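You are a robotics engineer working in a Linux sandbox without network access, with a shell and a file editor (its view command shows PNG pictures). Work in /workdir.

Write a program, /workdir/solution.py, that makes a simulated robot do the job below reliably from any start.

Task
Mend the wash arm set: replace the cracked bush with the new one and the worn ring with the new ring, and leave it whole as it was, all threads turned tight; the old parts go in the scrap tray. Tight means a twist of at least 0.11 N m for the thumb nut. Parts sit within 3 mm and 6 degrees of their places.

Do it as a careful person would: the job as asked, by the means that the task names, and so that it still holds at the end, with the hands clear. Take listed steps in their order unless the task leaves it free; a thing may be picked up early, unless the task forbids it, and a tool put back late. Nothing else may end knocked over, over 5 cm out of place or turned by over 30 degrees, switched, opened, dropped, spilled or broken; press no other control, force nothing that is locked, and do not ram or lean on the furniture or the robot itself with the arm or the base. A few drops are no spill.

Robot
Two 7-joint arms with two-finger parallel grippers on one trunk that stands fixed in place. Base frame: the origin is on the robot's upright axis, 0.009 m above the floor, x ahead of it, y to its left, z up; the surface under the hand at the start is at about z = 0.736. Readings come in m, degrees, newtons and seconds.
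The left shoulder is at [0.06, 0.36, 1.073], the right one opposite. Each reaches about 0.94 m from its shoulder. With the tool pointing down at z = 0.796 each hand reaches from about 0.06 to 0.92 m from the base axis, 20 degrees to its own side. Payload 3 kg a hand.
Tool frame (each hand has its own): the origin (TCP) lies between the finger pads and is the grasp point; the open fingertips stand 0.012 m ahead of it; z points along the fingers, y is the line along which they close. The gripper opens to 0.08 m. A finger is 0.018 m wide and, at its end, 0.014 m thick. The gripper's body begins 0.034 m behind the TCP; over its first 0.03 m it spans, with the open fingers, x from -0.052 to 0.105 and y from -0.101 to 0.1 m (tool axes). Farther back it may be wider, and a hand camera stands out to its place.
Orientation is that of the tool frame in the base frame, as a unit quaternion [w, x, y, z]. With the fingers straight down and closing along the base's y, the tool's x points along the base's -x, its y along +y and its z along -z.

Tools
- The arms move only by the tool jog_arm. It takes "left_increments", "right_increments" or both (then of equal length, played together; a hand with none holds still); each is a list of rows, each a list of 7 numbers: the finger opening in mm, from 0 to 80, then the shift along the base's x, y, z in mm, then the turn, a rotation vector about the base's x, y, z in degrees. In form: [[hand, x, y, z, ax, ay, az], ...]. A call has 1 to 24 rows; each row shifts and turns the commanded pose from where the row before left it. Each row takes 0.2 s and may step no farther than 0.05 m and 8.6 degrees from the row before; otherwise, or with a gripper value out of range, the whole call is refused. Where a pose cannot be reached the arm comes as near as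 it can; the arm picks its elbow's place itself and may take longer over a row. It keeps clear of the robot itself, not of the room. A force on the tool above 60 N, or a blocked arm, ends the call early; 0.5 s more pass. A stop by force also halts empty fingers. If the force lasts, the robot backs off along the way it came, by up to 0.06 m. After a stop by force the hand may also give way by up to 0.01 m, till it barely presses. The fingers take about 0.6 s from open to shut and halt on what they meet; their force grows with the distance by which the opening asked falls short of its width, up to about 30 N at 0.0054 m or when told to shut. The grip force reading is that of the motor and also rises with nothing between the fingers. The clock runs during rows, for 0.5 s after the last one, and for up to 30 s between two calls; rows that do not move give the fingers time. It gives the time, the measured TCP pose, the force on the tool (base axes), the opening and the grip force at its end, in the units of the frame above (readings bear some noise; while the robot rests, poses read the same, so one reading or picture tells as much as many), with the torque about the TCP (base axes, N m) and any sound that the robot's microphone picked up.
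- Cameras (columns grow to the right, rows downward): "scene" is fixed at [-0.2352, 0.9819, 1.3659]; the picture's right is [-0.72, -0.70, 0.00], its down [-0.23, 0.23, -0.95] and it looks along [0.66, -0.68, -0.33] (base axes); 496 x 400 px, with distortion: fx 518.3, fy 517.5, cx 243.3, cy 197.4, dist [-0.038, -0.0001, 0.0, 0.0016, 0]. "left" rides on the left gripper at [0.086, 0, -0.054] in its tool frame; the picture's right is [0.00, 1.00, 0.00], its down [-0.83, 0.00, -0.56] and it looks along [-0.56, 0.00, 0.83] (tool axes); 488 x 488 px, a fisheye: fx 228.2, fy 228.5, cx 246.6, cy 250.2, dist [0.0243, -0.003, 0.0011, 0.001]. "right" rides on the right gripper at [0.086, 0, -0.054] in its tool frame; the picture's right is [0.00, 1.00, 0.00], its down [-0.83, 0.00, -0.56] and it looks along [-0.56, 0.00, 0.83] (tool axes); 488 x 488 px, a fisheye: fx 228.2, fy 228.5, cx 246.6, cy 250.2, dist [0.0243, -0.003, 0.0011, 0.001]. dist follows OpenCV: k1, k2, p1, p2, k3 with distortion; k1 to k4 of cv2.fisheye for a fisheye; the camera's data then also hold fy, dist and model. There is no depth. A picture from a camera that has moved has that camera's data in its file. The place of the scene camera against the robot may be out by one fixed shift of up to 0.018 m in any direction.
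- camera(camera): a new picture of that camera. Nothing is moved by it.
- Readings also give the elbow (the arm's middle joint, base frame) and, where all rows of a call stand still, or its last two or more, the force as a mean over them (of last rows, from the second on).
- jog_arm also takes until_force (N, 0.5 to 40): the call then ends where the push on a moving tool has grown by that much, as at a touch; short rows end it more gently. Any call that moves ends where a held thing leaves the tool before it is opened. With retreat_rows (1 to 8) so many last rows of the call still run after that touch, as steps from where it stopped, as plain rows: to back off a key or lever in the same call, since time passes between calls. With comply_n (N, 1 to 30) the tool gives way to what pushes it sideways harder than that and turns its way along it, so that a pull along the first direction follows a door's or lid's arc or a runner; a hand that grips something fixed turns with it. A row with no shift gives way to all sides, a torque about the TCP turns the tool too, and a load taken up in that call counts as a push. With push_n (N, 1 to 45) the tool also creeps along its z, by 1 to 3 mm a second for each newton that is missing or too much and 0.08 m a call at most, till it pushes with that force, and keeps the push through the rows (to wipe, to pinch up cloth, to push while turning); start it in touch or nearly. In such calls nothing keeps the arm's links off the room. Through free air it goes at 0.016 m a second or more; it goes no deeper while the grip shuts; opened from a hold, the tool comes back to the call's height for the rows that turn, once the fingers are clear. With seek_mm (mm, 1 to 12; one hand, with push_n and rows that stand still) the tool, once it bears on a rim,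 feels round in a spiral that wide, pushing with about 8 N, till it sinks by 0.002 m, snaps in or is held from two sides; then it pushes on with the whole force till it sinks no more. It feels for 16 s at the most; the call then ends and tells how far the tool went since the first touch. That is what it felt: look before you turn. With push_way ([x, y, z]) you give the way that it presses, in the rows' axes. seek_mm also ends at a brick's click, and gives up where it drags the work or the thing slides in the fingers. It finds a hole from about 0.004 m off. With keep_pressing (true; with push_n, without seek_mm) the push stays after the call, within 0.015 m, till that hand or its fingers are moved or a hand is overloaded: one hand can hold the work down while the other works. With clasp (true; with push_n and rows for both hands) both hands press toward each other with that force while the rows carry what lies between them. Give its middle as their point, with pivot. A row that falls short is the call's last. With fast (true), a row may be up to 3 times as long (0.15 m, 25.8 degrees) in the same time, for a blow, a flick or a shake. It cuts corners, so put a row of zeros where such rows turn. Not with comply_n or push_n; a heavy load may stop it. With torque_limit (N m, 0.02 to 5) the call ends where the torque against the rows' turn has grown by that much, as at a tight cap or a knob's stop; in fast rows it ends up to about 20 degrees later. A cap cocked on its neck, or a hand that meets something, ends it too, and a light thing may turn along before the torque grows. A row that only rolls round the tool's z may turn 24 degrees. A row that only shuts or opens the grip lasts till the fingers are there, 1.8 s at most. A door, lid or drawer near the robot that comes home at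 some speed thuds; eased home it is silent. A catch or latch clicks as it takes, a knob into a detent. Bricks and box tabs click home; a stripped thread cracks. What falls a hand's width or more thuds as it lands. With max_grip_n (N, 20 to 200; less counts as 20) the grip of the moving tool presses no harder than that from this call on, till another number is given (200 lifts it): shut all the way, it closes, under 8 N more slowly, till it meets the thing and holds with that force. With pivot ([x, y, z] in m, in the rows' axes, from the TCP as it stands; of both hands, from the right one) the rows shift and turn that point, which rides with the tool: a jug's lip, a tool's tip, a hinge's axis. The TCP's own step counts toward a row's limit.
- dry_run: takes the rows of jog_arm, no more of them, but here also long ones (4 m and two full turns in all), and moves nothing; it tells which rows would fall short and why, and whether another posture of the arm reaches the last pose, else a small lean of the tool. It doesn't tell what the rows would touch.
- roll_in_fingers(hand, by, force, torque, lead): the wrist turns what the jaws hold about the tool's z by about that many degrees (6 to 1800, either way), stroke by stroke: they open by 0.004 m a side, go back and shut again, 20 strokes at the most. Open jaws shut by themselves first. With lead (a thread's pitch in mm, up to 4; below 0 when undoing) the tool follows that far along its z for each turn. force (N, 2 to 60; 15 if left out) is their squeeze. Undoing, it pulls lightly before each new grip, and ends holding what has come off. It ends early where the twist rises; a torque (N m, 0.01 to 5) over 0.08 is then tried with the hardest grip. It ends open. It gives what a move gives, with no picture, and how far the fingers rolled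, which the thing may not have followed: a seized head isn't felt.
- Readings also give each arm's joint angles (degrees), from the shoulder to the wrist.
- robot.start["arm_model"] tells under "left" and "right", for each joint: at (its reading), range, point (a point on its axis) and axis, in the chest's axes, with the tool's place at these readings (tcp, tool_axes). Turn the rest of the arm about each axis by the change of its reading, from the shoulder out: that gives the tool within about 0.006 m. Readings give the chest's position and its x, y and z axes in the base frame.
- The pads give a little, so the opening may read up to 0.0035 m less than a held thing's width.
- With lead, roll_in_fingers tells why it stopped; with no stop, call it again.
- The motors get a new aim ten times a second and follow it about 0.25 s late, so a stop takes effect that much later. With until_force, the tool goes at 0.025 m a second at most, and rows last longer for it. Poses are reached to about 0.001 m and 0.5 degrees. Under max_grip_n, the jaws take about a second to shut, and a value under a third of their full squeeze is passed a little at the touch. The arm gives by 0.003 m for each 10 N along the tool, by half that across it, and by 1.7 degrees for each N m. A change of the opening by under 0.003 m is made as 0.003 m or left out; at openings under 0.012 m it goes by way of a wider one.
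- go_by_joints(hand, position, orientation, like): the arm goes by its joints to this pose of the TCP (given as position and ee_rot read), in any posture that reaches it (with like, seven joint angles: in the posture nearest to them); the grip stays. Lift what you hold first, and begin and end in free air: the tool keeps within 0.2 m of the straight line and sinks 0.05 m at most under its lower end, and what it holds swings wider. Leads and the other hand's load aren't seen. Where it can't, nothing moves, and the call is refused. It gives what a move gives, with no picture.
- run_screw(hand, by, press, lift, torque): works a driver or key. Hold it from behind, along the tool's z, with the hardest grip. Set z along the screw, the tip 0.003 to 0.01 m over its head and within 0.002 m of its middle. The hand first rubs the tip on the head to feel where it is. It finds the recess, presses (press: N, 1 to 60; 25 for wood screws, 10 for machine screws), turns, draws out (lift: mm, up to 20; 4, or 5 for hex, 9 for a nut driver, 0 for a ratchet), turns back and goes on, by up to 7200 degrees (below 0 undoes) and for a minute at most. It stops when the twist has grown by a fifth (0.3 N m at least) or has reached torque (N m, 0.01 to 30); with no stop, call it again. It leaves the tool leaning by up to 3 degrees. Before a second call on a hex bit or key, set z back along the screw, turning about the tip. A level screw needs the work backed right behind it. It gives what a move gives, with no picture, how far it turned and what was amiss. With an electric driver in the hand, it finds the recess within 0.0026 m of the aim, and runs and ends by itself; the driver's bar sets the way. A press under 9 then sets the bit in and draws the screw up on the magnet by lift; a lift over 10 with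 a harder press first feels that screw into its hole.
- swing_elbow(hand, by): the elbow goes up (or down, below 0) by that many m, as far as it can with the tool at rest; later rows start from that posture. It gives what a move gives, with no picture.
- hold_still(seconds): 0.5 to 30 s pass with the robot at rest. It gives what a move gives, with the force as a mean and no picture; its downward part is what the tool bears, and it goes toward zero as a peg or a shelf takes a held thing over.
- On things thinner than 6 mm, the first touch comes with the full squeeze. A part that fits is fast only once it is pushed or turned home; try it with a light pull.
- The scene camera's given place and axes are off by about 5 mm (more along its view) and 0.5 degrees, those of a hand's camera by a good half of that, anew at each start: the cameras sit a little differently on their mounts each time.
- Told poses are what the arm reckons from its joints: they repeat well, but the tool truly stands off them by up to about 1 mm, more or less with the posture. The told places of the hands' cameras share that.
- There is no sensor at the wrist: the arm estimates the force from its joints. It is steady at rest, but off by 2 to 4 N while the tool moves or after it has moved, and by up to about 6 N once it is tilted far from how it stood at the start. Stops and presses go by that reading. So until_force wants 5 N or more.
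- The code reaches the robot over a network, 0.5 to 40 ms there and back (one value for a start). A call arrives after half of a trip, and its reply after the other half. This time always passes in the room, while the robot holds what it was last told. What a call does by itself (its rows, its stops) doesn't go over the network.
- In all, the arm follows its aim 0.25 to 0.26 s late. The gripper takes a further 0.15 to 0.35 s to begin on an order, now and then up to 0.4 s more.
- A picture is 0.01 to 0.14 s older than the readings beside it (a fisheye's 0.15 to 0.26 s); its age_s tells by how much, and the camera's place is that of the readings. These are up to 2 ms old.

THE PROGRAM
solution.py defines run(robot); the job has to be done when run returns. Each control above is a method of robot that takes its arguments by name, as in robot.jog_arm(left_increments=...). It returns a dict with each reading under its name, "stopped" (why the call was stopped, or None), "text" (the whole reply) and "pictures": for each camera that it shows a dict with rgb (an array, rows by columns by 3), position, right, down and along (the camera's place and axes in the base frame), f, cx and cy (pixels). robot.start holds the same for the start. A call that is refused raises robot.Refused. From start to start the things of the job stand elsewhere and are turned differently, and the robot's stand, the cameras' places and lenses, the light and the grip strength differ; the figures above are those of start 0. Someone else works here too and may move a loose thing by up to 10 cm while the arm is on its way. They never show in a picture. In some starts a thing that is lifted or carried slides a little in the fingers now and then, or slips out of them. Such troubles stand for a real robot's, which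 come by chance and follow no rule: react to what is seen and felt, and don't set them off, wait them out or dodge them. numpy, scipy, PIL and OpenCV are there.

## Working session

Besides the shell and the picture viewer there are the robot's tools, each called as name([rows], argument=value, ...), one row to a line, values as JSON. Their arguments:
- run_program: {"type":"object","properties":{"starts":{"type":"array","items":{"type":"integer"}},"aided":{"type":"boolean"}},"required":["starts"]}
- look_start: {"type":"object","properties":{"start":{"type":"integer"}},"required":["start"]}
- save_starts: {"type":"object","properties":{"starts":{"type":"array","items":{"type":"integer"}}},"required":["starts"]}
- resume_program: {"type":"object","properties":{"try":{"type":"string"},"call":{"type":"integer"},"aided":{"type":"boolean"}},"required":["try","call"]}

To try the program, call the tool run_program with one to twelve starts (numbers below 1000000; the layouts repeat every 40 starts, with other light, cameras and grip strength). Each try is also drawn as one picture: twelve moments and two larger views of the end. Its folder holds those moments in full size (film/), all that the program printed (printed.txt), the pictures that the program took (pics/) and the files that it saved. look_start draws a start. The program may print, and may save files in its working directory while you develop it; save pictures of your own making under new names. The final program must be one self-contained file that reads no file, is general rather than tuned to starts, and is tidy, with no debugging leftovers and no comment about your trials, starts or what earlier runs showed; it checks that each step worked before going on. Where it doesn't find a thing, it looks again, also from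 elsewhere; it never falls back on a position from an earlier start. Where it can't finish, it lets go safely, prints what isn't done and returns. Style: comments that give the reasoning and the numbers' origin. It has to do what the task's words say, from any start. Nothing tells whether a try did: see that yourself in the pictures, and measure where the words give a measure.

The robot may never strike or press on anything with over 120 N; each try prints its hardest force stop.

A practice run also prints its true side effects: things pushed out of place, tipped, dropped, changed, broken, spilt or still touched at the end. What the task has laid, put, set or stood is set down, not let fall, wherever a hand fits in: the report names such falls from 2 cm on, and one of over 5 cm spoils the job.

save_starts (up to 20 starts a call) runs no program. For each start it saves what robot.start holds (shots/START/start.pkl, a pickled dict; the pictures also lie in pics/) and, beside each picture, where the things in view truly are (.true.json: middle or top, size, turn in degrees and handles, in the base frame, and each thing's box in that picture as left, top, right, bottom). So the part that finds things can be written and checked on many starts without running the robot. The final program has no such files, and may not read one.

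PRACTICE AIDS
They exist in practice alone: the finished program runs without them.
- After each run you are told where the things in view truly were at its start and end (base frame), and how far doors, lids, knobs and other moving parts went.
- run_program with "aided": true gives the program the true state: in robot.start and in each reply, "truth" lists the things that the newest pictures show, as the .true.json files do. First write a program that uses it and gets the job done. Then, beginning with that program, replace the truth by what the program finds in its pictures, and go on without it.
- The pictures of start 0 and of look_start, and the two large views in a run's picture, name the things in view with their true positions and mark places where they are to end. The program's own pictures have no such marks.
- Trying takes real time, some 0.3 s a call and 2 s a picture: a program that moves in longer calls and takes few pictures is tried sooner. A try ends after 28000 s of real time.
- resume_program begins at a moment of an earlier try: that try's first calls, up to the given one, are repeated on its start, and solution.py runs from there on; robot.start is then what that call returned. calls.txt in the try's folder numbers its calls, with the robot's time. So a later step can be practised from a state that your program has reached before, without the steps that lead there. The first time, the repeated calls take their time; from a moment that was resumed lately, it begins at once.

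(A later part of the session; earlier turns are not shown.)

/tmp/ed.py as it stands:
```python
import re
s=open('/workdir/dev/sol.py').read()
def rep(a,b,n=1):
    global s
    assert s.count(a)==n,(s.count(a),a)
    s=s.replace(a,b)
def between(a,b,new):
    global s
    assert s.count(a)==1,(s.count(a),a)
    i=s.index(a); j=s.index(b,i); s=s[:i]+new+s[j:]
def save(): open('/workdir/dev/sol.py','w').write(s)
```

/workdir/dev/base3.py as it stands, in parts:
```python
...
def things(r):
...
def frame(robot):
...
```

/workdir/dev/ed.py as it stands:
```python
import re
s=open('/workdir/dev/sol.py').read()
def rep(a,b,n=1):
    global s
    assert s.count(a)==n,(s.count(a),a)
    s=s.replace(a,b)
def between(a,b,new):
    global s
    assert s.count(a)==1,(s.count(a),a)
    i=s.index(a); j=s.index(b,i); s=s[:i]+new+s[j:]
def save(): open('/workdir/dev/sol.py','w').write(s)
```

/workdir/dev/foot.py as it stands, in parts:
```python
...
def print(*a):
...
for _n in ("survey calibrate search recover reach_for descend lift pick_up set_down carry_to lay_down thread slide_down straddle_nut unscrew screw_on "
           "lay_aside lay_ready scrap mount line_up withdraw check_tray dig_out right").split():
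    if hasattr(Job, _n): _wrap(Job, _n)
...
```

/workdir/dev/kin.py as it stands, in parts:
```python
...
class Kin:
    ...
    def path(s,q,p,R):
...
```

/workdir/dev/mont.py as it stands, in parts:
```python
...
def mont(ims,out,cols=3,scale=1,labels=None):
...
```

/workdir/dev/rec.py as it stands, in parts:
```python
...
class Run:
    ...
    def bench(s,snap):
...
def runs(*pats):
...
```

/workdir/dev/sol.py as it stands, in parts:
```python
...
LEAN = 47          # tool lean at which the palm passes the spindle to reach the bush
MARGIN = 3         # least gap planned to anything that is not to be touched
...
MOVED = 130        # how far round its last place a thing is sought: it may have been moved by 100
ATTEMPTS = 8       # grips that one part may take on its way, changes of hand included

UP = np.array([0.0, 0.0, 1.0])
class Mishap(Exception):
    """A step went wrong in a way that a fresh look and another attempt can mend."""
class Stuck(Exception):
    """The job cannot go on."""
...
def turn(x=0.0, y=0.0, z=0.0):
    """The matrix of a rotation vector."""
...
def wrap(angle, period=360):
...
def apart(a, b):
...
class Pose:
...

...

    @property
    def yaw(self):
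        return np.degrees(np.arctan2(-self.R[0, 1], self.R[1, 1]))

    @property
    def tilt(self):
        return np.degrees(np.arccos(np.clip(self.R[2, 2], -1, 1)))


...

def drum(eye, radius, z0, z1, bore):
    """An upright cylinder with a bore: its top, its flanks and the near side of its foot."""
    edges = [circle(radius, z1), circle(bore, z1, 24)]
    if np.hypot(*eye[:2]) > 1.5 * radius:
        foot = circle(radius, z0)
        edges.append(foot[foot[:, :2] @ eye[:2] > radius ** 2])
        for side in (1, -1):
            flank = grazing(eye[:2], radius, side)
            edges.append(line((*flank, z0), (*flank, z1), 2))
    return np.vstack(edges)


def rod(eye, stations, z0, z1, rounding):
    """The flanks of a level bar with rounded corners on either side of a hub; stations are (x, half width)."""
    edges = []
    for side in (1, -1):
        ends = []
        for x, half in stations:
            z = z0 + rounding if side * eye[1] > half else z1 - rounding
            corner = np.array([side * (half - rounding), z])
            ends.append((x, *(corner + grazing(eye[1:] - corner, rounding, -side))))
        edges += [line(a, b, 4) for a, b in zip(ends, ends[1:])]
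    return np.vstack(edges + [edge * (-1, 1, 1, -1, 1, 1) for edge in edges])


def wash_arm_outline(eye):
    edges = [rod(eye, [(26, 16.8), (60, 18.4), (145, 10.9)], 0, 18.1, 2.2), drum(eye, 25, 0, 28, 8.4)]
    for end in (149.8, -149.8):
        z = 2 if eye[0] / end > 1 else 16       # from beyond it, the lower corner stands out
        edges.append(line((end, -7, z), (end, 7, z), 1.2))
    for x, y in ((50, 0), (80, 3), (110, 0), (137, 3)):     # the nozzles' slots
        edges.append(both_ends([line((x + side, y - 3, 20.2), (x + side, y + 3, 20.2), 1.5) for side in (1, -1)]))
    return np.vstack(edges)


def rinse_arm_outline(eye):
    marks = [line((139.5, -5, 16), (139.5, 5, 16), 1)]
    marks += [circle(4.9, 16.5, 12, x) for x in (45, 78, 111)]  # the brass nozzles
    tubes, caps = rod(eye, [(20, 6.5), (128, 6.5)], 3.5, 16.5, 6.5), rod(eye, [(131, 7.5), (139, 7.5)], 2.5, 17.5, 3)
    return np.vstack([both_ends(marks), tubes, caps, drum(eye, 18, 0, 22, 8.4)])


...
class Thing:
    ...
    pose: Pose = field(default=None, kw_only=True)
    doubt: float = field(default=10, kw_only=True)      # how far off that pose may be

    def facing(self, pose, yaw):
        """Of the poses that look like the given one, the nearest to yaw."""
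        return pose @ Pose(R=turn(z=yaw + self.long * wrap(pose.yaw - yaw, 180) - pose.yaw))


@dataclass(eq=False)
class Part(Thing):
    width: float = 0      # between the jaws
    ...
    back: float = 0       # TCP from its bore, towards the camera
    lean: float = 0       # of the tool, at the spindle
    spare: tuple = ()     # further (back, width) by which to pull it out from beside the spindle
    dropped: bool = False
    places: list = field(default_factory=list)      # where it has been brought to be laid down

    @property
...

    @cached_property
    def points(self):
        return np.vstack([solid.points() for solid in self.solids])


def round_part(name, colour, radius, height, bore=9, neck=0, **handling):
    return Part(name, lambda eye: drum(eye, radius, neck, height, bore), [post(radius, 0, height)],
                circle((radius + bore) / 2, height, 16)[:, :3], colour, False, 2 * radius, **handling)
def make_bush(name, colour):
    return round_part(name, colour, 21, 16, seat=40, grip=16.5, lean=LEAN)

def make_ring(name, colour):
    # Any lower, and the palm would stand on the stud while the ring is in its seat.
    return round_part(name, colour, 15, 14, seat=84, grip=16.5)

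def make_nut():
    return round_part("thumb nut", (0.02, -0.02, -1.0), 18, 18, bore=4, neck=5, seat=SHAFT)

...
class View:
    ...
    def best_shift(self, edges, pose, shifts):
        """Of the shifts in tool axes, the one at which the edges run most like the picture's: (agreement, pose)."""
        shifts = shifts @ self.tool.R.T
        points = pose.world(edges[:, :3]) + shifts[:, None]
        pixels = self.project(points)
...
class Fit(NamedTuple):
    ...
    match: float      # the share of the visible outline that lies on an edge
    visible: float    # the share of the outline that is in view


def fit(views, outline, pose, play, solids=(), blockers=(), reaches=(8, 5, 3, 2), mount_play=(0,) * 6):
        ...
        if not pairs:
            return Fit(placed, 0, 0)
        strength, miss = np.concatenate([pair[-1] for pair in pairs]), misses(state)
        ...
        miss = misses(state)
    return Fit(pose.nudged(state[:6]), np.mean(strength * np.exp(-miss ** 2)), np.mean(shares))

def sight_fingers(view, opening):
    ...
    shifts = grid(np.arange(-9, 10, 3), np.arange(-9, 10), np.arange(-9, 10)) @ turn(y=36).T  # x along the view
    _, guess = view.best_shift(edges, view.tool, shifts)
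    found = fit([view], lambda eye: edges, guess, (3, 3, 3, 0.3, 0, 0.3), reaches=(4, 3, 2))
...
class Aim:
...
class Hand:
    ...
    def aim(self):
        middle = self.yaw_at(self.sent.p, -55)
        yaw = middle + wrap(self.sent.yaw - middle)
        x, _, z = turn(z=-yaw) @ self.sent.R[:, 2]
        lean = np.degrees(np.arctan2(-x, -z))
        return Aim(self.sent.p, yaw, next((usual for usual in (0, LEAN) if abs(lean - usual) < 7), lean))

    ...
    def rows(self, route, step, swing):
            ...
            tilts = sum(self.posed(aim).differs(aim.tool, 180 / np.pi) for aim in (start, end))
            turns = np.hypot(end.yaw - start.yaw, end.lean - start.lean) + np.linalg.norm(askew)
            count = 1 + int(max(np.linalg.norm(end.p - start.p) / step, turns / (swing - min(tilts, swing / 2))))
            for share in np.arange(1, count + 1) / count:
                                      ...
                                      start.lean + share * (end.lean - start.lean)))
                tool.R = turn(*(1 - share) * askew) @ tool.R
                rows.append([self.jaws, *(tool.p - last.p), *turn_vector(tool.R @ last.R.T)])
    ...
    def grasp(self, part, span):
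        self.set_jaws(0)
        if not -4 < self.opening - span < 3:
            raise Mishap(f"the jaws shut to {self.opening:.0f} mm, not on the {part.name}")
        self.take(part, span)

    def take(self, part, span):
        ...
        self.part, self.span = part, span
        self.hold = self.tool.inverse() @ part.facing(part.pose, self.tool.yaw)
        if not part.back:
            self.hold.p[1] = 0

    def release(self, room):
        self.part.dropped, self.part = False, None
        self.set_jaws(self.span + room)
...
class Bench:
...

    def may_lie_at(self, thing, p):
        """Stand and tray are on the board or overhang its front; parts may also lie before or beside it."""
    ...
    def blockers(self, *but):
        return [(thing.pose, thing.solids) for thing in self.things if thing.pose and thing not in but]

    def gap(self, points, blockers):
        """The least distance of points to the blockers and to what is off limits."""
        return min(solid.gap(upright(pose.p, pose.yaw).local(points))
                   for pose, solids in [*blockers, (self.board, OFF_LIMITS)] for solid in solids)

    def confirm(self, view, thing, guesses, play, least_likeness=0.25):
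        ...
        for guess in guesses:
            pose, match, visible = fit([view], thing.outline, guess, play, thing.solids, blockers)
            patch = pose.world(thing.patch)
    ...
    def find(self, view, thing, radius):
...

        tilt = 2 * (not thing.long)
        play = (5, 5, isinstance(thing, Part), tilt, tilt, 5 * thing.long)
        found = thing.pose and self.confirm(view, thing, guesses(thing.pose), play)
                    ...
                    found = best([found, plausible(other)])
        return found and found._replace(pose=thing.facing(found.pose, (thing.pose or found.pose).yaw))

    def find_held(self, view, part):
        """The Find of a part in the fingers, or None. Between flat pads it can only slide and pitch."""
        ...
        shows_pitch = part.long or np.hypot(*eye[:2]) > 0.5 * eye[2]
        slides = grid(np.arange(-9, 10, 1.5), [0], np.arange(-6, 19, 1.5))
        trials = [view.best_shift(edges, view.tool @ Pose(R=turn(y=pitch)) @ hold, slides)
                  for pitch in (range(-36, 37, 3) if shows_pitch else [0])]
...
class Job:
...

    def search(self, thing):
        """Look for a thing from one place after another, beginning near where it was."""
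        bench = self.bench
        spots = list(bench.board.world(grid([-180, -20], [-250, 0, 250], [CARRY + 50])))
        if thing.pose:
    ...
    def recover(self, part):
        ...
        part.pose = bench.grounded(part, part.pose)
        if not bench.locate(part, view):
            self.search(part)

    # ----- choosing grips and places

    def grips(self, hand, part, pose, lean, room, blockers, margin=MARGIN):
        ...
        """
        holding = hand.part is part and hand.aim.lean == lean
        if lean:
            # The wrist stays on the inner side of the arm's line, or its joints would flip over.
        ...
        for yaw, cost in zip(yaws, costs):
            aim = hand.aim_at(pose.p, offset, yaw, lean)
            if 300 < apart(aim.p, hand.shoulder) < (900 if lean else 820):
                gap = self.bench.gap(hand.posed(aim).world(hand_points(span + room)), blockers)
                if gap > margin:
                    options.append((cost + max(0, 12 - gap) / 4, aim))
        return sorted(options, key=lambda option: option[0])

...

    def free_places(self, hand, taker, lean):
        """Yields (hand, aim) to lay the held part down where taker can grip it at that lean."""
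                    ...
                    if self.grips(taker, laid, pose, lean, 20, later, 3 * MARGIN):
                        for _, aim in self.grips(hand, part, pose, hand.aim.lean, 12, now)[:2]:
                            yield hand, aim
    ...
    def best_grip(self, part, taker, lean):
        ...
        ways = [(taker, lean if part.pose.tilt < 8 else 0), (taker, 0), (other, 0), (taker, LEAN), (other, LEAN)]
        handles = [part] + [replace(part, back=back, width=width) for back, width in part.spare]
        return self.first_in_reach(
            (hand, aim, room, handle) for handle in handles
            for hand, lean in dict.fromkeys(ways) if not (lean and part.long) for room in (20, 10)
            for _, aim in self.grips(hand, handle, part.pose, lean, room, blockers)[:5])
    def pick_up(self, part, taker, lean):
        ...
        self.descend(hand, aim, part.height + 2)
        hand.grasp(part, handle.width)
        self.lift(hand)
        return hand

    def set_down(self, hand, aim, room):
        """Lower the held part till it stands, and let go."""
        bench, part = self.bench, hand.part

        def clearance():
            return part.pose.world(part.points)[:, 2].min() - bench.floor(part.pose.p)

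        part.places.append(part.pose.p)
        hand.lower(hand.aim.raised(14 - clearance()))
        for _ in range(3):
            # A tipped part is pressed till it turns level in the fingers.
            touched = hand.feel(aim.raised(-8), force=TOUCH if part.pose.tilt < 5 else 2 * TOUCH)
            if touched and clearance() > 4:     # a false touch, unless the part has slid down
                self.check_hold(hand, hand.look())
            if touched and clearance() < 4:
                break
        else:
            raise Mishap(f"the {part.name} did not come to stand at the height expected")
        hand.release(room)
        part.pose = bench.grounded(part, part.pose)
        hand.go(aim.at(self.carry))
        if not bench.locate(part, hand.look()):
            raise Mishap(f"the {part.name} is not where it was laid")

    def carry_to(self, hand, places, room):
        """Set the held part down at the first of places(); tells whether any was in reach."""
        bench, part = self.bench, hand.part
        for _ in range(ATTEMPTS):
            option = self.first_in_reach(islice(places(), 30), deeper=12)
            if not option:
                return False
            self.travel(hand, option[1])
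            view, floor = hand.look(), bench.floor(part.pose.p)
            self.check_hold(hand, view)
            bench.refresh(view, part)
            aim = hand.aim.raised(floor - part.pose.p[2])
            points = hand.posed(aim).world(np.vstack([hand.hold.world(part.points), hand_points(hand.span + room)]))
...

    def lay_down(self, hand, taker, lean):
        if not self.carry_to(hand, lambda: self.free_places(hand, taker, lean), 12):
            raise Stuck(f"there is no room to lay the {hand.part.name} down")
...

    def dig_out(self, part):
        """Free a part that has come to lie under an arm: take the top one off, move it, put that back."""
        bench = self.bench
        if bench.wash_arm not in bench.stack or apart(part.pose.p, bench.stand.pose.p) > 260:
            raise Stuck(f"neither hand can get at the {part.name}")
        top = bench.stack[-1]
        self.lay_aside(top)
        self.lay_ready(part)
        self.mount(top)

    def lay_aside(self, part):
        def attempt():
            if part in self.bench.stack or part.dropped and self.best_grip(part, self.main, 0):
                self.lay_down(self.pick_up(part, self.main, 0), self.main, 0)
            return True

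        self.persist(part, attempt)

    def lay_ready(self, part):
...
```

View /tmp/a.png

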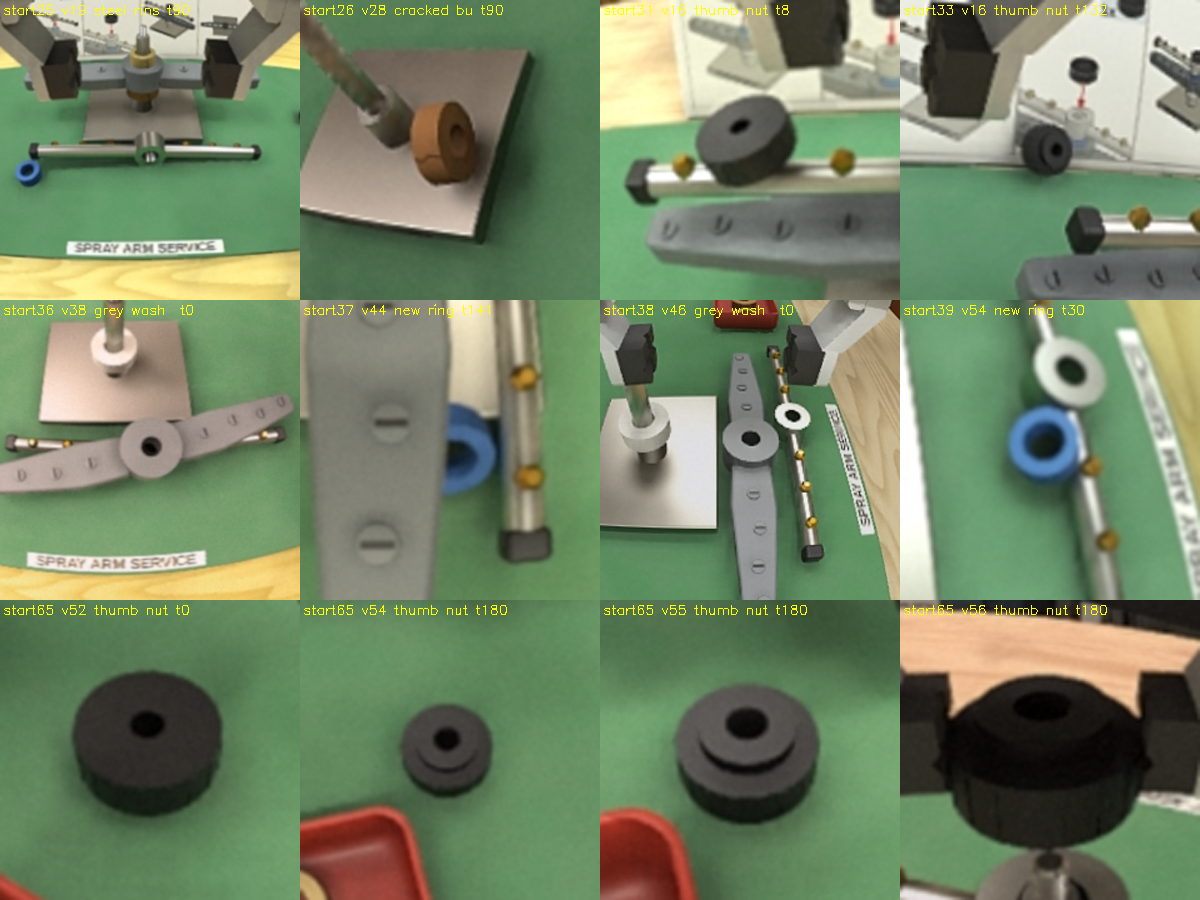

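```bash
cd /workdir/dev; cp sol.py sol_v4.py; cat > /tmp/e.py <<'E'
exec(open('/workdir/dev/ed.py').read())
between('def drum(eye','def wash_arm_outline','''def drum(eye, radius, z0, z1, bore):
    """A cylinder with a bore: all of an end that faces the eye, else its near side, and the flanks."""
    edges, from_aside = [], np.hypot(*eye[:2]) > 1.5 * radius
    for z, faces_eye in ((z0, eye[2] < z0), (z1, eye[2] > z1)):
        rim = circle(radius, z)
        edges += [rim, circle(bore, z, 24)] if faces_eye else [rim[from_aside & (rim[:, :2] @ eye[:2] > radius ** 2)]]
    for side in (1, -1) if from_aside else ():
        flank = grazing(eye[:2], radius, side)
        edges.append(line((*flank, z0), (*flank, z1), 2))
    return np.vstack(edges)


def rod(eye, stations, z0, z1, rounding):
    """The flanks of a bar with rounded corners on either side of a hub; stations are (x, half width)."""
    edges, across = [], np.array([eye[2] - (z0 + z1) / 2, -eye[1]])
    for side in (1, -1):
        ends = []
        for x, half in stations:
            rays = grid([rounding - half, half - rounding], [z0 + rounding, z1 - rounding]) - eye[1:]
            outmost = rays[np.argmax(side * rays @ across / np.hypot(*rays.T))]
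            ends.append((x, *(eye[1:] + outmost + grazing(-outmost, rounding, -side))))
        edges += [line(a, b, 4) for a, b in zip(ends, ends[1:])]
    return np.vstack(edges + [edge * (-1, 1, 1, -1, 1, 1) for edge in edges])


def nut_outline(eye):
    """The knob, and from below the neck as well."""
    return np.vstack([drum(eye, 18, 5, 18, 4)] if eye[2] > 5 else
                     [drum(eye, 18, 5, 18, 12), circle(12, 0), circle(4.5, 0, 24)])


''')
rep('''    for x, y in ((50, 0), (80, 3), (110, 0), (137, 3)):     # the nozzles' slots
''','''    for x, y in ((50, 0), (80, 3), (110, 0), (137, 3)) if eye[2] > 20 else ():      # the nozzles' slots
''')
rep('''    marks += [circle(4.9, 16.5, 12, x) for x in (45, 78, 111)]  # the brass nozzles
''','''    marks += [circle(4.9, 16.5, 12, x) for x in (45, 78, 111) if eye[2] > 0]     # the brass nozzles
''')
rep('''def round_part(name, colour, radius, height, bore=9, neck=0, **handling):
    return Part(name, lambda eye: drum(eye, radius, neck, height, bore), [post(radius, 0, height)],''',
'''def round_part(name, colour, radius, height, bore=9, **handling):
    return Part(name, lambda eye: drum(eye, radius, 0, height, bore), [post(radius, 0, height)],''')
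rep('''    return round_part("thumb nut", (0.02, -0.02, -1.0), 18, 18, bore=4, neck=5, seat=SHAFT)''',
'''    return replace(round_part("thumb nut", (0.02, -0.02, -1.0), 18, 18, bore=4, seat=SHAFT), outline=nut_outline)''')
save()
E
python3 /tmp/e.py; cat > /tmp/t.py <<'E'
import sys;sys.path.insert(0,'/workdir/dev')
import sol,sol_v4,numpy as np
rng=np.random.default_rng(0)
for f in ('make_wash_arm','make_rinse_arm','make_nut'):
    a,b=getattr(sol,f)(),getattr(sol_v4,f)();m=0
    for _ in range(300):
        e=rng.uniform([-200,-200,50],[200,200,250]);x,y=a.outline(e),b.outline(e);assert x.shape==y.shape
        m=max(m,np.linalg.norm(x[:,None,:3]-y[None,:,:3],axis=2).min(1).max())
    print(f,m)
from rec import *
r=Run('019_start25');print(r.views[19]['truth']['steel rinse arm'])
E
python3 /tmp/t.py
```

```text
Traceback (most recent call last):
  File "/tmp/t.py", line 7, in <module>
    e=rng.uniform([-200,-200,50],[200,200,250]);x,y=a.outline(e),b.outline(e);assert x.shape==y.shape
                                                                                     ^^^^^^^^^^^^^^^^
AssertionError
```

```bash
cd /workdir/dev; sed -i 's/;assert x.shape==y.shape//' /tmp/t.py; python3 /tmp/t.py
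```

```text
make_wash_arm 13.376323910751012
make_rinse_arm 9.031894025655456
make_nut 0
{'name': 'steel rinse arm', 'centre': [0.696, -0.063, 0.761], 'size': [0.28, 0.036, 0.022], 'yaw': -73.0, 'tilt': 90, 'foot_top_z': [0.733, 0.789], 'n': 72}
```

```bash
cd /workdir/dev; sed -i 's/grazing(-outmost, rounding, -side)/grazing(-outmost, rounding, side)/' sol.py; python3 /tmp/t.py
```

```text
make_wash_arm 14.067396591131905
make_rinse_arm 10.742773549895821
make_nut 0
{'name': 'steel rinse arm', 'centre': [0.696, -0.063, 0.761], 'size': [0.28, 0.036, 0.022], 'yaw': -73.0, 'tilt': 90, 'foot_top_z': [0.733, 0.789], 'n': 72}
```

```bash
cd /workdir/dev; sed -i 's/grazing(-outmost, rounding, side)/grazing(-outmost, rounding, -side)/' sol.py; cat > /tmp/t.py <<'E'
import sys;sys.path.insert(0,'/workdir/dev')
import sol,sol_v4,numpy as np
for e in ([0,0,200],[0,150,100],[0,-150,100],[0,200,9],[0,150,-100]):
  for m in (sol,sol_v4):
    print(e,np.unique(m.rod(np.array(e,float),[(20,18),(30,18)],0,18,2)[:,1:3].round(1),axis=0).tolist())
E
python3 /tmp/t.py
```

```text
[0, 0, 200] [[-18.0, 16.2], [18.0, 16.2]]
[0, 0, 200] [[-18.0, 16.2], [18.0, 16.2]]
[0, 150, 100] [[-16.9, 17.8], [17.2, 0.4]]
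[0, 150, 100] [[-16.9, 17.8], [17.2, 0.4]]
[0, -150, 100] [[-17.2, 0.4], [16.9, 17.8]]
[0, -150, 100] [[-17.2, 0.4], [16.9, 17.8]]
[0, 200, 9] [[16.1, 0.0], [16.1, 18.0]]
[0, 200, 9] [[-15.9, 18.0], [16.1, 0.0]]
[0, 150, -100] [[-17.0, 0.3], [17.3, 17.5]]
[0, 150, -100] [[-14.8, 17.6], [14.8, 0.4]]
```

```bash
cd /workdir/dev; cat > /tmp/e.py <<'E'
exec(open('/workdir/dev/ed.py').read())
rep('''        """Of the shifts in tool axes, the one at which the edges run most like the picture's: (agreement, pose)."""
        shifts = shifts @ self.tool.R.T
''','''        """Of the shifts, the one at which the edges run most like the picture's: (agreement, pose)."""
''')
rep('''    _, guess = view.best_shift(edges, view.tool, shifts)''','''    _, guess = view.best_shift(edges, view.tool, shifts @ view.tool.R.T)''')
rep('''np.arange(-6, 19, 1.5))
''','''np.arange(-6, 19, 1.5)) @ view.tool.R.T
''')
rep('''    @cached_property
    def points(self):
        return np.vstack([solid.points() for solid in self.solids])
''','''    @property
    def middle(self):
        return self.height / 2 * UP

    @cached_property
    def points(self):
        return np.vstack([solid.points() for solid in self.solids])
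''')
rep('''    def find_held(self, view, part):''','''    def find_fallen(self, views, part):
        """The Find of a part that may have landed on any side and on top of anything, or None.

        The newest view suggests poses. So free a fit takes to any clutter, so a second has to agree.
        """
        view, eye, blockers, finds = views[-1], views[-1].camera.p, self.blockers(part), []
        if part.long:
            attitudes = [turn(x=roll) for roll in range(0, 360, 45)]
        else:
            attitudes = [turn(z=yaw) @ turn(y=tilt) for tilt in range(0, 181, 20)
                         for yaw in np.arange(0, 360, 360 / max(1, round(16 * np.sin(np.radians(tilt)))))]
        # From the side, the colour shows at points that lie deeper in the part.
        body = part if part.long else replace(part, patch=part.patch * (1, 1, 0.5))
        play = (5, 5, 5, 10, 10, 5 * part.long)
        centre = np.append(view.tool.p[:2], self.board.p[2])
        for flat in view.candidates(part, centre, 320, lambda p: self.may_lie_at(part, p), 8):
            top = flat.world(part.patch.mean(0))
            rise = (eye - top) / (eye - top)[2]
            shifts = grid([-6, -3, 0, 3, 6], [-6, -3, 0, 3, 6], [0, 15, 35, 70, 110]) @ [(1, 0, 0), (0, 1, 0), rise]
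            poses = [flat @ Pose(part.middle, axes) @ Pose(-part.middle) for axes in attitudes]
            trials = [view.best_shift(part.outline(pose.local(eye))[::2], pose, shifts) for pose in poses]
            for _, pose in sorted(trials, key=lambda trial: -trial[0])[:4]:
                pose = fit([view], part.outline, pose, play, part.solids, blockers).pose
                seeing = [other for other in views if other.sees(pose.world(part.points), blockers).mean() > 0.4]
                seeing = sorted(seeing, key=lambda other: apart(other.camera.p, pose.p))[:3]
                if len(seeing) > 1:
                    pose = fit(seeing, part.outline, pose, play, part.solids, blockers, (12, 8, 5, 3, 2)).pose
                    scores = sorted(found.score if found else 0 for found in (self.confirm(other, body, [pose], [0.3] * 6, 0) for other in seeing))
                    finds.append(Find((scores[-2] + np.mean(scores)) / 2, pose, 3))
        self.dbg = finds
        return best(finds)

    def find_held(self, view, part):''')
save()
E
python3 /tmp/e.py; cat > d3.py <<'E'
"find_fallen on the views after each drop"
import sys,re,time
from rec import *
ims=[];lab=[]
for r in runs(*sys.argv[1:]):
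    for l in open(r.d+'/log.txt'):
        m=re.search(r'#(\d+).*Trying again: the (.*) slipped',l)
        if not m: continue
        n,name=int(m[1]),m[2]
        vs=[(i,v) for i,v in enumerate(r.views) if v['n']>n][:4]
        ts=[v['truth'][name] for i,v in vs if name in v['truth'] and v['truth'][name]['n']==v['n']]
        if len(ts)<2: continue
        t=ts[1];c=1000*np.array(t['centre'])
        vs=[(i,v) for i,v in vs if v['truth'][name]['n']!=v['n'] or abs(1000*np.array(v['truth'][name]['centre'])-c).max()<1.5][:3]
        b=r.bench(vs[0][1]['snap']);part=b.N[name];views=[r.view(i) for i,v in vs]
        for k in range(2,len(views)+1):
            t0=time.time();f=b.find_fallen(views[:k],part)
            if not f: print(r.name,name,k,'NONE');continue
            wrong=max([g.score for g in b.dbg if np.linalg.norm(g.pose.world(part.middle)-c)>8],default=0)
            print(r.name,name,f'v{vs[k-1][0]} s {f.score:.2f} err',np.round(f.pose.world(part.middle)-c,1),f"tilt {f.pose.tilt:.0f}/{t['tilt']} wrong {wrong:.2f} {time.time()-t0:.1f}s")
E
python3 d3.py '019*' '020*' 018_start18
```

```text
019_start24 grey wash arm v30 s 0.72 err [-0.8  0.1  1.5] tilt 179/0 wrong 0.51 3.5s
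019_start24 grey wash arm v31 s 0.70 err [-0.3 -0.6  0.3] tilt 0/0 wrong 0.49 4.2s
019_start24 steel rinse arm v57 s 0.57 err [-0.6 -0.5 -0.7] tilt 2/0 wrong 0.16 3.4s
019_start24 steel rinse arm v58 s 0.55 err [-0.3 -0.6 -0.3] tilt 1/0 wrong 0.34 3.9s
019_start25 steel rinse arm v19 s 0.04 err [-158.5  180.    24.5] tilt 178/90 wrong 0.04 3.0s
019_start25 steel rinse arm v20 s 0.28 err [ 2.3 -0.4 -2.1] tilt 95/90 wrong 0.23 4.2s
019_start26 cracked bush v28 s 0.39 err [ 0.2 -1.1  3.1] tilt 91/90 wrong 0.09 1.5s
019_start26 cracked bush v29 s 0.58 err [-127.8  178.3  -27.3] tilt 2/90 wrong 0.58 2.1s
019_start31 thumb nut v16 s 0.66 err [ 0.3 -0.4  0.8] tilt 8/8 wrong 0.18 2.1s
019_start31 thumb nut v17 s 0.67 err [ 0.6 -0.3  0.8] tilt 8/8 wrong 0.42 2.5s
019_start32 steel rinse arm v19 s 0.34 err [ 0.3 -1.   2.6] tilt 179/0 wrong 0.21 3.4s
019_start32 steel rinse arm v20 s 0.45 err [0.5 0.2 0.3] tilt 2/0 wrong 0.06 4.3s
019_start32 grey wash arm v29 s 0.69 err [ 0.8  1.8 -1.7] tilt 178/0 wrong 0.52 3.6s
019_start32 grey wash arm v30 s 0.65 err [0.8 0.  0.4] tilt 1/0 wrong 0.40 4.4s
019_start33 thumb nut v16 s 0.16 err [-2.9  1.6 -0.9] tilt 41/132 wrong 0.13 1.7s
019_start33 thumb nut v17 s 0.37 err [-176.8  -22.1  102.4] tilt 120/132 wrong 0.37 2.5s
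019_start36 steel rinse arm v19 s 0.48 err [-1.6 -0.3 -1. ] tilt 1/0 wrong 0.08 3.5s
019_start36 steel rinse arm 3 NONE
019_start36 cracked bush v27 s 0.21 err [-0.5 -0.3 -0.6] tilt 2/0 wrong 0.00 1.4s
019_start36 cracked bush v28 s 0.71 err [-0.6 -0.3 -1. ] tilt 1/0 wrong 0.13 2.2s
019_start36 grey wash arm v38 s 0.66 err [-0.2 -0.6 -1.7] tilt 3/0 wrong 0.41 3.5s
019_start36 grey wash arm v39 s 0.68 err [-0.6 -0.8 -1.4] tilt 1/0 wrong 0.09 4.5s
019_start37 steel rinse arm v19 s 0.53 err [ 0.6 -0.1 -0.4] tilt 1/0 wrong 0.07 3.0s
019_start37 steel rinse arm v20 s 0.13 err [ -15.3 -436.4  -19.2] tilt 27/0 wrong 0.13 3.1s
019_start37 new ring v44 s 0.16 err [-35.1 -89.8  24.7] tilt 163/141 wrong 0.16 2.0s
019_start37 new ring v45 s 0.22 err [ 0.1  0.9 -1.4] tilt 43/141 wrong 0.12 1.9s
019_start38 cracked bush v32 s 0.90 err [-0.   0.2  0.3] tilt 0/0 wrong 0.24 1.8s
019_start38 cracked bush v33 s 0.89 err [-0.   0.2  1. ] tilt 180/0 wrong 0.15 2.5s
019_start39 worn ring v22 s 0.78 err [ 0.1 -0.1 -0.4] tilt 25/155 wrong 0.64 1.9s
019_start39 worn ring v23 s 0.81 err [ 0.1 -0.1 -0.5] tilt 25/155 wrong 0.67 2.4s
019_start39 cracked bush v38 s 0.46 err [-195.7  170.1  -12.9] tilt 59/0 wrong 0.46 1.9s
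019_start39 cracked bush v39 s 0.65 err [-0.1 -0.7  0.2] tilt 0/0 wrong 0.38 2.6s
019_start39 new ring v54 s 0.79 err [-4.8 -7.3 -9. ] tilt 137/30 wrong 0.79 1.7s
019_start39 new ring v55 s 0.40 err [158.    8.6  33. ] tilt 106/30 wrong 0.40 1.8s
020_start65 thumb nut v54 s 0.63 err [ 0.4  0.1 -1.4] tilt 31/180 wrong 0.16 1.7s
020_start65 thumb nut v55 s 0.66 err [-0.1 -0.7 -4. ] tilt 1/180 wrong 0.25 2.3s
020_start66 steel rinse arm v19 s 0.42 err [-2.  -0.8 -0.5] tilt 7/0 wrong 0.22 3.2s
020_start66 steel rinse arm v20 s 0.46 err [-0.4 -0.4 -0.2] tilt 0/0 wrong 0.03 4.1s
020_start69 cracked bush v34 s 0.30 err [ 67.3 318.2   0.9] tilt 3/0 wrong 0.30 1.7s
020_start69 cracked bush v35 s 0.12 err [ 3.9 -0.5 -0.4] tilt 138/0 wrong 0.07 2.5s
020_start76 cracked bush v29 s 0.03 err [ -30.6 -116.4   -3. ] tilt 156/0 wrong 0.03 1.5s
020_start76 cracked bush v30 s 0.17 err [-114.5  109.8    4.5] tilt 7/0 wrong 0.17 2.5s
020_start76 new ring v45 s 0.87 err [ 0.3  0.9 -0.6] tilt 1/0 wrong 0.56 1.9s
020_start76 new ring v46 s 0.86 err [0.3 0.5 0.5] tilt 1/0 wrong 0.59 2.7s
018_start18 steel rinse arm v54 s 0.58 err [ 0.1 -0.2 -1.2] tilt 2/0 wrong 0.40 3.8s
018_start18 steel rinse arm v55 s 0.58 err [ 0.  -0.3 -1.2] tilt 2/0 wrong 0.43 4.7s/workdir/dev/sol.py:564: RuntimeWarning: Mean of empty slice.
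  shares.append(seen.mean())
numpy/_core/_methods.py:144: RuntimeWarning: invalid value encountered in scalar divide
  ret = ret.dtype.type(ret / rcount)
```

```bash
cd /workdir/dev; cat > /tmp/t.py <<'E'
import sys;sys.path.insert(0,'/workdir/dev')
from rec import *
r=Run('020_start65');nut=make_nut();views=[r.view(i) for i in (53,54,55)]
t=r.views[55]['truth']['thumb nut'];print(t,r.views[52]['truth']['thumb nut']);c=1000*np.array(t['centre'])
p0=Pose(c+9*UP,turn(x=180))
for rn in (11,12,12.5,13,13.5):
  for zn in (4,5,6,7):
    for b in (4.5,):
      o=lambda eye:np.vstack([drum(eye,18,zn,18,rn),circle(rn,0),circle(b,0,24)])
      f=fit(views,o,p0,(3,3,3,3,3,0));print(rn,zn,b,round(f.match,2),f.pose.p,round(f.pose.tilt))
im=views[2].lens['rgb'];q=views[2].project(c[None])[0].astype(int)
im=np.clip(im[q[1]-45:q[1]+45,q[0]-45:q[0]+45].astype(float)*2.2,0,255).astype(np.uint8)[::-1,::-1]
mont([im],'/tmp/a.png',1,6)
E
python3 /tmp/t.py
```

```text
{'name': 'thumb nut', 'centre': [0.794, -0.26, 0.752], 'size': [0.036, 0.036, 0.018], 'yaw': 99.0, 'tilt': 180, 'foot_top_z': [0.743, 0.761], 'n': 225} {'name': 'thumb nut', 'centre': [0.834, -0.293, 0.752], 'size': [0.036, 0.036, 0.018], 'yaw': 0.0, 'tilt': 0, 'foot_top_z': [0.743, 0.761], 'n': 213}
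11 4 4.5 0.59 [ 793.93 -260.46  760.63] 180
11 5 4.5 0.59 [ 793.94 -260.88  761.72] 179
11 6 4.5 0.59 [ 793.94 -261.2   762.76] 178
11 7 4.5 0.58 [ 793.73 -261.95  763.81] 176
12 4 4.5 0.59 [ 793.97 -260.45  761.25] 178
12 5 4.5 0.62 [ 793.94 -260.69  762.18] 179
12 6 4.5 0.64 [ 793.93 -260.98  763.41] 180
12 7 4.5 0.62 [ 793.93 -261.39  763.85] 178
12.5 4 4.5 0.56 [ 793.9  -260.33  761.47] 177
12.5 5 4.5 0.61 [ 793.86 -260.67  762.6 ] 179
12.5 6 4.5 0.63 [ 793.9  -260.75  763.17] 179
12.5 7 4.5 0.61 [ 793.92 -261.13  763.89] 179
13 4 4.5 0.54 [ 793.76 -260.37  762.43] 176
13 5 4.5 0.59 [ 793.77 -260.41  762.66] 177
13 6 4.5 0.61 [ 793.89 -260.57  763.11] 179
13 7 4.5 0.59 [ 793.91 -260.81  764.07] 179
13.5 4 4.5 0.54 [ 793.81 -259.87  762.19] 175
13.5 5 4.5 0.57 [ 793.87 -260.05  762.42] 177
13.5 6 4.5 0.58 [ 793.93 -260.58  763.03] 179
13.5 7 4.5 0.57 [ 793.9  -260.85  764.35] 179
```

View /tmp/a.png

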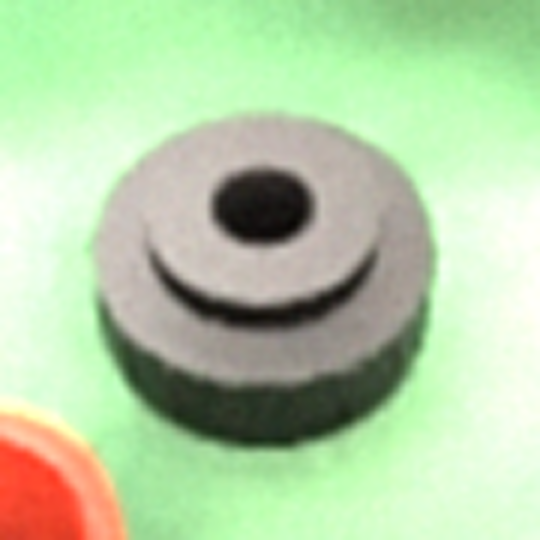

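```bash
cd /workdir/dev; cat > /tmp/e.py <<'E'
exec(open('/workdir/dev/ed.py').read())
rep('''ATTEMPTS = 8       # grips''','''TIPPED = 30        # tilt beyond which a part may not fall back on its foot when it is laid down
ATTEMPTS = 12      # grips''')
between('def drum(eye','def rod(','''def near_side(eye, radius, z):
    rim = circle(radius, z)
    return rim[rim[:, :2] @ eye[:2] > radius ** 2]


def drum(eye, radius, z0, z1, bore):
    """A cylinder with a bore: the end that faces the eye, the flanks and the near side of the other end."""
    facing = [z0] * int(eye[2] < z0) + [z1] * int(eye[2] > z1)
    edges = [edge for z in facing for edge in (circle(radius, z), circle(bore, z, 24))]
    if not facing or np.hypot(*eye[:2]) > 1.5 * radius:
        edges += [near_side(eye, radius, z) for z in (z0, z1) if z not in facing]
        for side in (1, -1):
            flank = grazing(eye[:2], radius, side)
            edges.append(line((*flank, z0), (*flank, z1), 2))
    return np.vstack(edges)


''')
between('def nut_outline','def wash_arm_outline','''def nut_outline(eye):
    """The knob. From below, the neck stands out against it by its shaded side alone."""
    knob = drum(eye, 18, 5, 18, 4)
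    if eye[2] > 5:
        return knob
    return np.vstack([knob[apart(knob, (0, 0)) > 12], near_side(eye, 12, 5), near_side(eye, 12, 0), circle(4.5, 0, 24)])


''')
rep('''    doubt: float = field(default=10, kw_only=True)      # how far off that pose may be

    def facing(self, pose, yaw):
        """Of the poses that look like the given one, the nearest to yaw."""
        return pose @ Pose(R=turn(z=yaw + self.long * wrap(pose.yaw - yaw, 180) - pose.yaw))
''','''    doubt: float = field(default=10, kw_only=True)      # how far off that pose may be
    dropped: bool = field(default=False, kw_only=True)

    def facing(self, pose, frame):
        """Of the poses that look like the given one, that whose y is nearest to the frame's."""
        x, y, _ = frame.R[:, 1] @ pose.R
        spin = np.degrees(np.arctan2(-x, y))
        return pose @ Pose(R=turn(z=spin - self.long * wrap(spin, 180)))
''')
rep('''    spare: tuple = ()     # further (back, width) by which to pull it out from beside the spindle
    dropped: bool = False
''','''    spare: tuple = ()     # further (back, width) by which to take it after a fall
    reversible: bool = False
''')
rep('''    @cached_property
    def points(self):
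        return np.vstack([solid.points() for solid in self.solids])
''','''    @cached_property
    def points(self):
        return np.vstack([solid.points() for solid in self.solids])

    def stance(self, pose):
        """The upright pose by which to grip it however it lies: of the same middle, heading and lowest point."""
        cos = abs(pose.R[2, 2])
        depth = max(self.height, self.height * cos + self.width * np.sin(np.radians(pose.tilt))) / 2
        return upright(pose.world(self.middle) - depth * UP, np.degrees(np.arctan2(pose.R[1, 0], pose.R[0, 0])))
''')
rep('seat=40, grip=16.5, lean=LEAN)','seat=40, grip=16.5, lean=LEAN, reversible=True)')
rep('seat=84, grip=16.5)','seat=84, grip=16.5, reversible=True)')
rep('''    visible: float    # the share of the outline that is in view
''','''    visible: float    # the share of the outline that is in view
    count: int        # the points of it that are in view
''')
rep('return Fit(placed, 0, 0)','return Fit(placed, 0, 0, 0)')
rep('np.exp(-miss ** 2)), np.mean(shares))','np.exp(-miss ** 2)), np.mean(shares), len(miss))')
rep('pose, match, visible = fit(','pose, match, visible, _ = fit(')
rep('''    lean: float = 0

    @property
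    def tool(self):''','''    lean: float = 0
    tip: tuple = (0, 0, 0)      # a further turn in base axes, towards the other hand

    @property
    def tool(self):''')
rep('''        middle = self.yaw_at(self.sent.p, -55)
        yaw = middle + wrap(self.sent.yaw - middle)
        x, _, z = turn(z=-yaw) @ self.sent.R[:, 2]
        lean = np.degrees(np.arctan2(-x, -z))
''','''        """The aim nearest to the commanded pose; its yaw is the twist that is left when the tool is set upright."""
        middle, axes = self.yaw_at(self.sent.p, -55), self.sent.R @ turn(y=180)
        yaw = middle + wrap(np.degrees(np.arctan2(axes[1, 0] - axes[0, 1], axes[0, 0] + axes[1, 1])) - middle)
        x, y, z = turn(z=-yaw) @ axes[:, 2]
        lean = np.degrees(np.arctan2(x, np.hypot(y, z)))
''')
rep('''+ np.linalg.norm(askew)
''','''+ np.linalg.norm(end.tip - askew)
''')
rep('tool.R = turn(*(1 - share) * askew) @ tool.R','tool.R = turn(*askew + share * (end.tip - askew)) @ tool.R')
rep('''        self.set_jaws(0)
        if not -4''','''        self.set_jaws(0)
        if part.pose.tilt > TIPPED:       # then any of its sides may lie between the jaws
            span = max(self.opening, 12)
        if not -4''')
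rep('part.facing(part.pose, self.tool.yaw)','part.facing(part.pose, self.tool)')
rep('self.hold.p[1] = 0','self.hold.p[1] -= self.hold.world(part.middle)[1]')
rep('(thing.pose or found.pose).yaw))','thing.pose or found.pose))')
rep('''        self.part.dropped, self.part = False, None''','''        self.part.dropped, self.part = self.part.pose.tilt > TIPPED, None''')
rep('''    def may_lie_at(self''','''    def lies_askew(self, thing):
        return thing.dropped and (thing.pose.tilt > 6 or abs(thing.pose.p[2] - self.floor(thing.pose.p)) > 3)

    def may_lie_at(self''')
rep('''        tilt = 2 * (not thing.long)
''','''        if self.lies_askew(thing):
            return self.confirm(view, thing, [thing.pose], (1, 1, 1, 0.5, 0.5, 0.5), 0)
        tilt = 2 * (not thing.long)
''')
between('    def find_fallen(','    def find_held(','''    def find_fallen(self, views, part, centre):
        """The pose of a part that may have landed on any side and on top of anything, or None.

        The views show the place round centre from different sides. So free a fit would take
        to clutter in one of them, but not in all.
        """
        blockers, play = self.blockers(part), (5, 5, 5, 10, 10, 5 * part.long)
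        if part.long:
            attitudes = [turn(x=roll) for roll in range(0, 360, 45)]
        else:
            attitudes = [turn(z=yaw) @ turn(y=tilt) for tilt in range(0, 181, 20)
                         for yaw in np.linspace(0, 360, 1 + int(15 * np.sin(np.radians(tilt))), endpoint=False)]

        def guesses(view, flat):
            """Every attitude, at the height on the ray through an upright candidate that suits it best."""
            ray = view.camera.p - flat.world(part.patch.mean(0))
            shifts = grid(range(-6, 7, 3), range(-6, 7, 3), [0, 15, 35, 70, 110]) @ [(1, 0, 0), (0, 1, 0), ray / ray[2]]
            poses = [flat @ Pose(part.middle, axes) @ Pose(-part.middle) for axes in attitudes]
            trials = [view.best_shift(part.outline(pose.local(view.camera.p))[::2], pose, shifts) for pose in poses]
            return [fit([view], part.outline, pose, play, part.solids, blockers).pose
                    for _, pose in sorted(trials, key=lambda trial: -trial[0])[:3]]

        def judged(guess):
            pose, match, _, count = fit(views, part.outline, guess, play, part.solids, blockers, (12, 8, 5, 3, 2))
            # Points half way down show its colour from any side.
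            patch = pose.world(part.patch * (1, 1, 1 if part.long else 0.5))
            likeness = np.mean([view.likeness(sample(view.log, view.project(patch)), part.colour) for view in views])
            self.dbg.append((pose, match, count, likeness))
            if match > 0.4 and all(np.linalg.norm(pose.world(part.middle) - other.p) > 20 for other, _ in blockers):
                return Find((match - 0.25) * count * (likeness + 0.2), pose, 3)

        self.dbg = []
        rough = best(judged(guess) for view in views
                     for flat in view.candidates(part, centre, 250, lambda p: self.may_lie_at(part, p))
                     for guess in guesses(view, flat))
        if not rough:
            return None
        turned = [part.stance(rough.pose) @ Pose(part.middle, axes) @ Pose(-part.middle) for axes in attitudes]
        pose = best([rough, *map(judged, turned)]).pose
        return pose @ Pose(2 * part.middle, turn(x=180)) if part.reversible and pose.tilt > 90 else pose

''')
rep('''    def search(self, thing):
        """Look for a thing from one place after another, beginning near where it was."""
        bench = self.bench
''','''    def look_round(self, spot):
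        """Views of a spot from up to three sides."""
        bench, views = self.bench, []
        hand = min(self.hands, key=lambda hand: apart(hand.shoulder, spot) + 80 * hand.resting)
        for roll in (50, -50, -170):
            yaw = bench.board.yaw + roll * hand.sign
            aims = [Aim(spot - turn(z=yaw) @ (short, 0, 0) - bench.board.R @ (nearer, 0, 0), yaw).at(self.carry)
                    for nearer in (0, 50, 100, 150) for short in (40, 0)]
            option = self.first_in_reach((hand, aim) for aim in aims if apart(aim.p, hand.shoulder) < 800
                                         and bench.gap(aim.tool.world(hand_points(80)), []) > MARGIN)
            if option:
                hand.jaws = 80
                self.travel(*option)
                views.append(hand.look())
        return views

    def search_fallen(self, part):
        """Look round the place where a part fell, and then round others, till it is found right below."""
        bench = self.bench
        spots = sorted(bench.board.world(grid([-200, 0], [-280, 0, 280], [0])), key=lambda spot: apart(spot, part.pose.p))
        for spot in [part.pose.p, *spots]:
            for near in (40, 80):
                pose = bench.find_fallen(self.look_round(spot), part, np.append(spot[:2], bench.board.p[2]))
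                if not pose:
                    break
                if apart(pose.p, spot) < near:
                    part.pose = pose
                    return
                spot = pose.p
        raise Stuck(f"the {part.name} is not to be found")

    def search(self, thing):
        """Look for a thing from one place after another, beginning near where it was."""
        bench = self.bench
''')
rep('''        if not bench.locate(part, view):
            self.search(part)

''','''        if part.dropped or not bench.locate(part, view):
            self.search_fallen(part)
            part.dropped |= part.pose.tilt > TIPPED

''')
rep('''        holding = hand.part is part and hand.aim.lean == lean
''','''        holding, axes, pose = hand.part is part, pose.R, part.stance(pose)
''')
rep('''            aim = hand.aim_at(pose.p, offset, yaw, lean)
            if 300''','''            aim = hand.aim_at(pose.p, offset, yaw, lean)
            if part.long:       # it may slope
                aim = aim.raised(axes[2, 0] * pose.local(aim.p)[0])
            elif abs(aim.tool.R[:, 1] @ axes[:, 2]) > 0.3:      # the jaws have to close across its axis
                continue
            if 300''')
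rep('''        handles = [part] + [replace(part, back=back, width=width) for back, width in part.spare]
''','''        handles = [part] + [replace(part, back=back, width=width) for back, width in part.spare]
        if part.pose.tilt > TIPPED:       # its hub is to stay free for the other hand
            handles.reverse()
''')
rep('''        hand.grasp(part, handle.width)
        self.lift(hand)
        return hand
''','''        hand.grasp(part, handle.width)
        self.lift(hand)
        if part.pose.tilt > TIPPED:
            self.set_upright(hand, taker, lean)
            part.dropped = True
            raise Mishap(f"the {part.name} had to be turned over first")
        return hand

    def set_upright(self, hand, taker, lean):
        """Lay a part that is held askew down so that it comes to lie on its foot, or at least on a face."""
        part, tilt = hand.part, hand.part.pose.tilt
        if tilt > 70 and apart(part.pose.p, hand.tool.p) > 80 if part.long else tilt > 160:
            self.lay_down(self.hand_over(hand), taker, lean)
        else:
            # Leaning otherwise than at the grip, the hand topples a round part that stood on its rim.
            self.lay_down(hand, taker, lean, topple=not part.long and 50 < tilt < 130)

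    def hand_over(self, hand):
        """The hands tip towards each other till the free one can take the part from its top; gives that hand."""
        part, other = hand.part, self.hands[hand is self.hands[0]]
        meeting = np.array([MEETING, 0, self.carry + 130])
        # The giver's yaw turns the top towards the taker. For an arm their cameras point apart;
        # on a round part their jaws lie crosswise.
        away = part.long and hand.hold.R[1, 2] * hand.sign > 0.5
        yaws = (-180 * away * hand.sign, (-90 if not part.long else 0 if away else -180) * other.sign)
        give = hand.aim_at(meeting, hand.hold.p, yaws[0])
        _, y, z = (give.tool @ hand.hold).R[:, 2]
        tip = np.array([-hand.sign * (np.degrees(np.arctan2(-hand.sign * y, z)) % 360) / 2, 0, 0])
        self.travel(hand, give)
        hand.go(replace(give, tip=tip))
        top = part.pose.R[:, 2]
        take = Aim(part.pose.world(part.grip * UP), yaws[1], 0, part.pose.tilt * np.cross(UP, top) / np.hypot(*top[:2]))
        before, hub = replace(take, p=take.p + 60 * top), 2 * part.solids[0].high[0]
        other.jaws = hub + 20
        other.go(Aim(take.p + (0, 260 * other.sign, 0), take.yaw))
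        other.go(replace(take, p=take.p + 160 * top), before)
        other.feel(take)
        other.grasp(part, hub)
        hand.release(20)
        hand.go(replace(give, p=give.p - 160 * hand.tool.R[:, 2], tip=tip))
        self.rest(hand)
        other.go(replace(take, tip=(0, 0, 0)))
        return other
''')
rep('''TIPPED = 30 ''','''MEETING = 480      # ahead of the trunk, where a part passes from hand to hand
TIPPED = 30 ''')
rep('''    def lay_down(self, hand, taker, lean):
        if not self.carry_to(hand, lambda: self.free_places(hand, taker, lean), 12):''','''    def lay_down(self, hand, taker, lean, topple=False):
        own_lean = LEAN - hand.aim.lean if topple else hand.aim.lean
        if not self.carry_to(hand, lambda: self.free_places(hand, own_lean, taker, lean), 12):''')
rep('def free_places(self, hand, taker, lean):','def free_places(self, hand, own_lean, taker, lean):')
rep('self.grips(hand, part, pose, hand.aim.lean, 12, now)','self.grips(hand, part, pose, own_lean, 12, now)')
between('    def dig_out(','    def lay_aside(','''    def dig_out(self, part):
        """Free a part that has come to lie against another, or under an arm on the spindle."""
        bench = self.bench
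        points = part.pose.world(part.points) * (1, 1, 0)
        neighbours = [other for other in bench.things[2:] if other not in (part, *bench.stack)
                      and not bench.in_tray(other.pose.p) and bench.gap(points, [(other.pose, other.solids)]) < 25]
        for other in neighbours:
            if self.best_grip(other, self.main, 0):
                self.persist(other, lambda: self.lay_down(self.pick_up(other, self.main, 0), self.main, 0) or True)
                return
        if bench.wash_arm not in bench.stack or apart(part.pose.p, bench.stand.pose.p) > 260:
            raise Stuck(f"neither hand can get at the {part.name}")
        top = bench.stack[-1]
        self.lay_aside(top)
        self.lay_ready(part)
        self.mount(top)

''')
rep('''        return min(solid.gap(upright(pose.p, pose.yaw).local(points))
''','''        return min(solid.gap(pose.local(points))
''')
rep('''        return [(thing.pose, thing.solids) for thing in self.things if thing.pose and thing not in but]''',
'''        return [(thing.stance(thing.pose), thing.solids) for thing in self.things if thing.pose and thing not in but]''')
rep('''    def facing(self, pose, frame):''','''    def stance(self, pose):
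        return pose

    def facing(self, pose, frame):''')
save()
E
python3 /tmp/e.py; grep -n "facing(" *.py | grep -v sol_v | head; sed -i 's/check_tray dig_out right"/check_tray dig_out set_upright hand_over search_fallen look_round"/' foot.py
```

```text
sol.py:304:    def facing(self, pose, frame):
sol.py:820:        self.hold = self.tool.inverse() @ part.facing(part.pose, self.tool)
sol.py:964:        return found and found._replace(pose=thing.facing(found.pose, thing.pose or found.pose))
```

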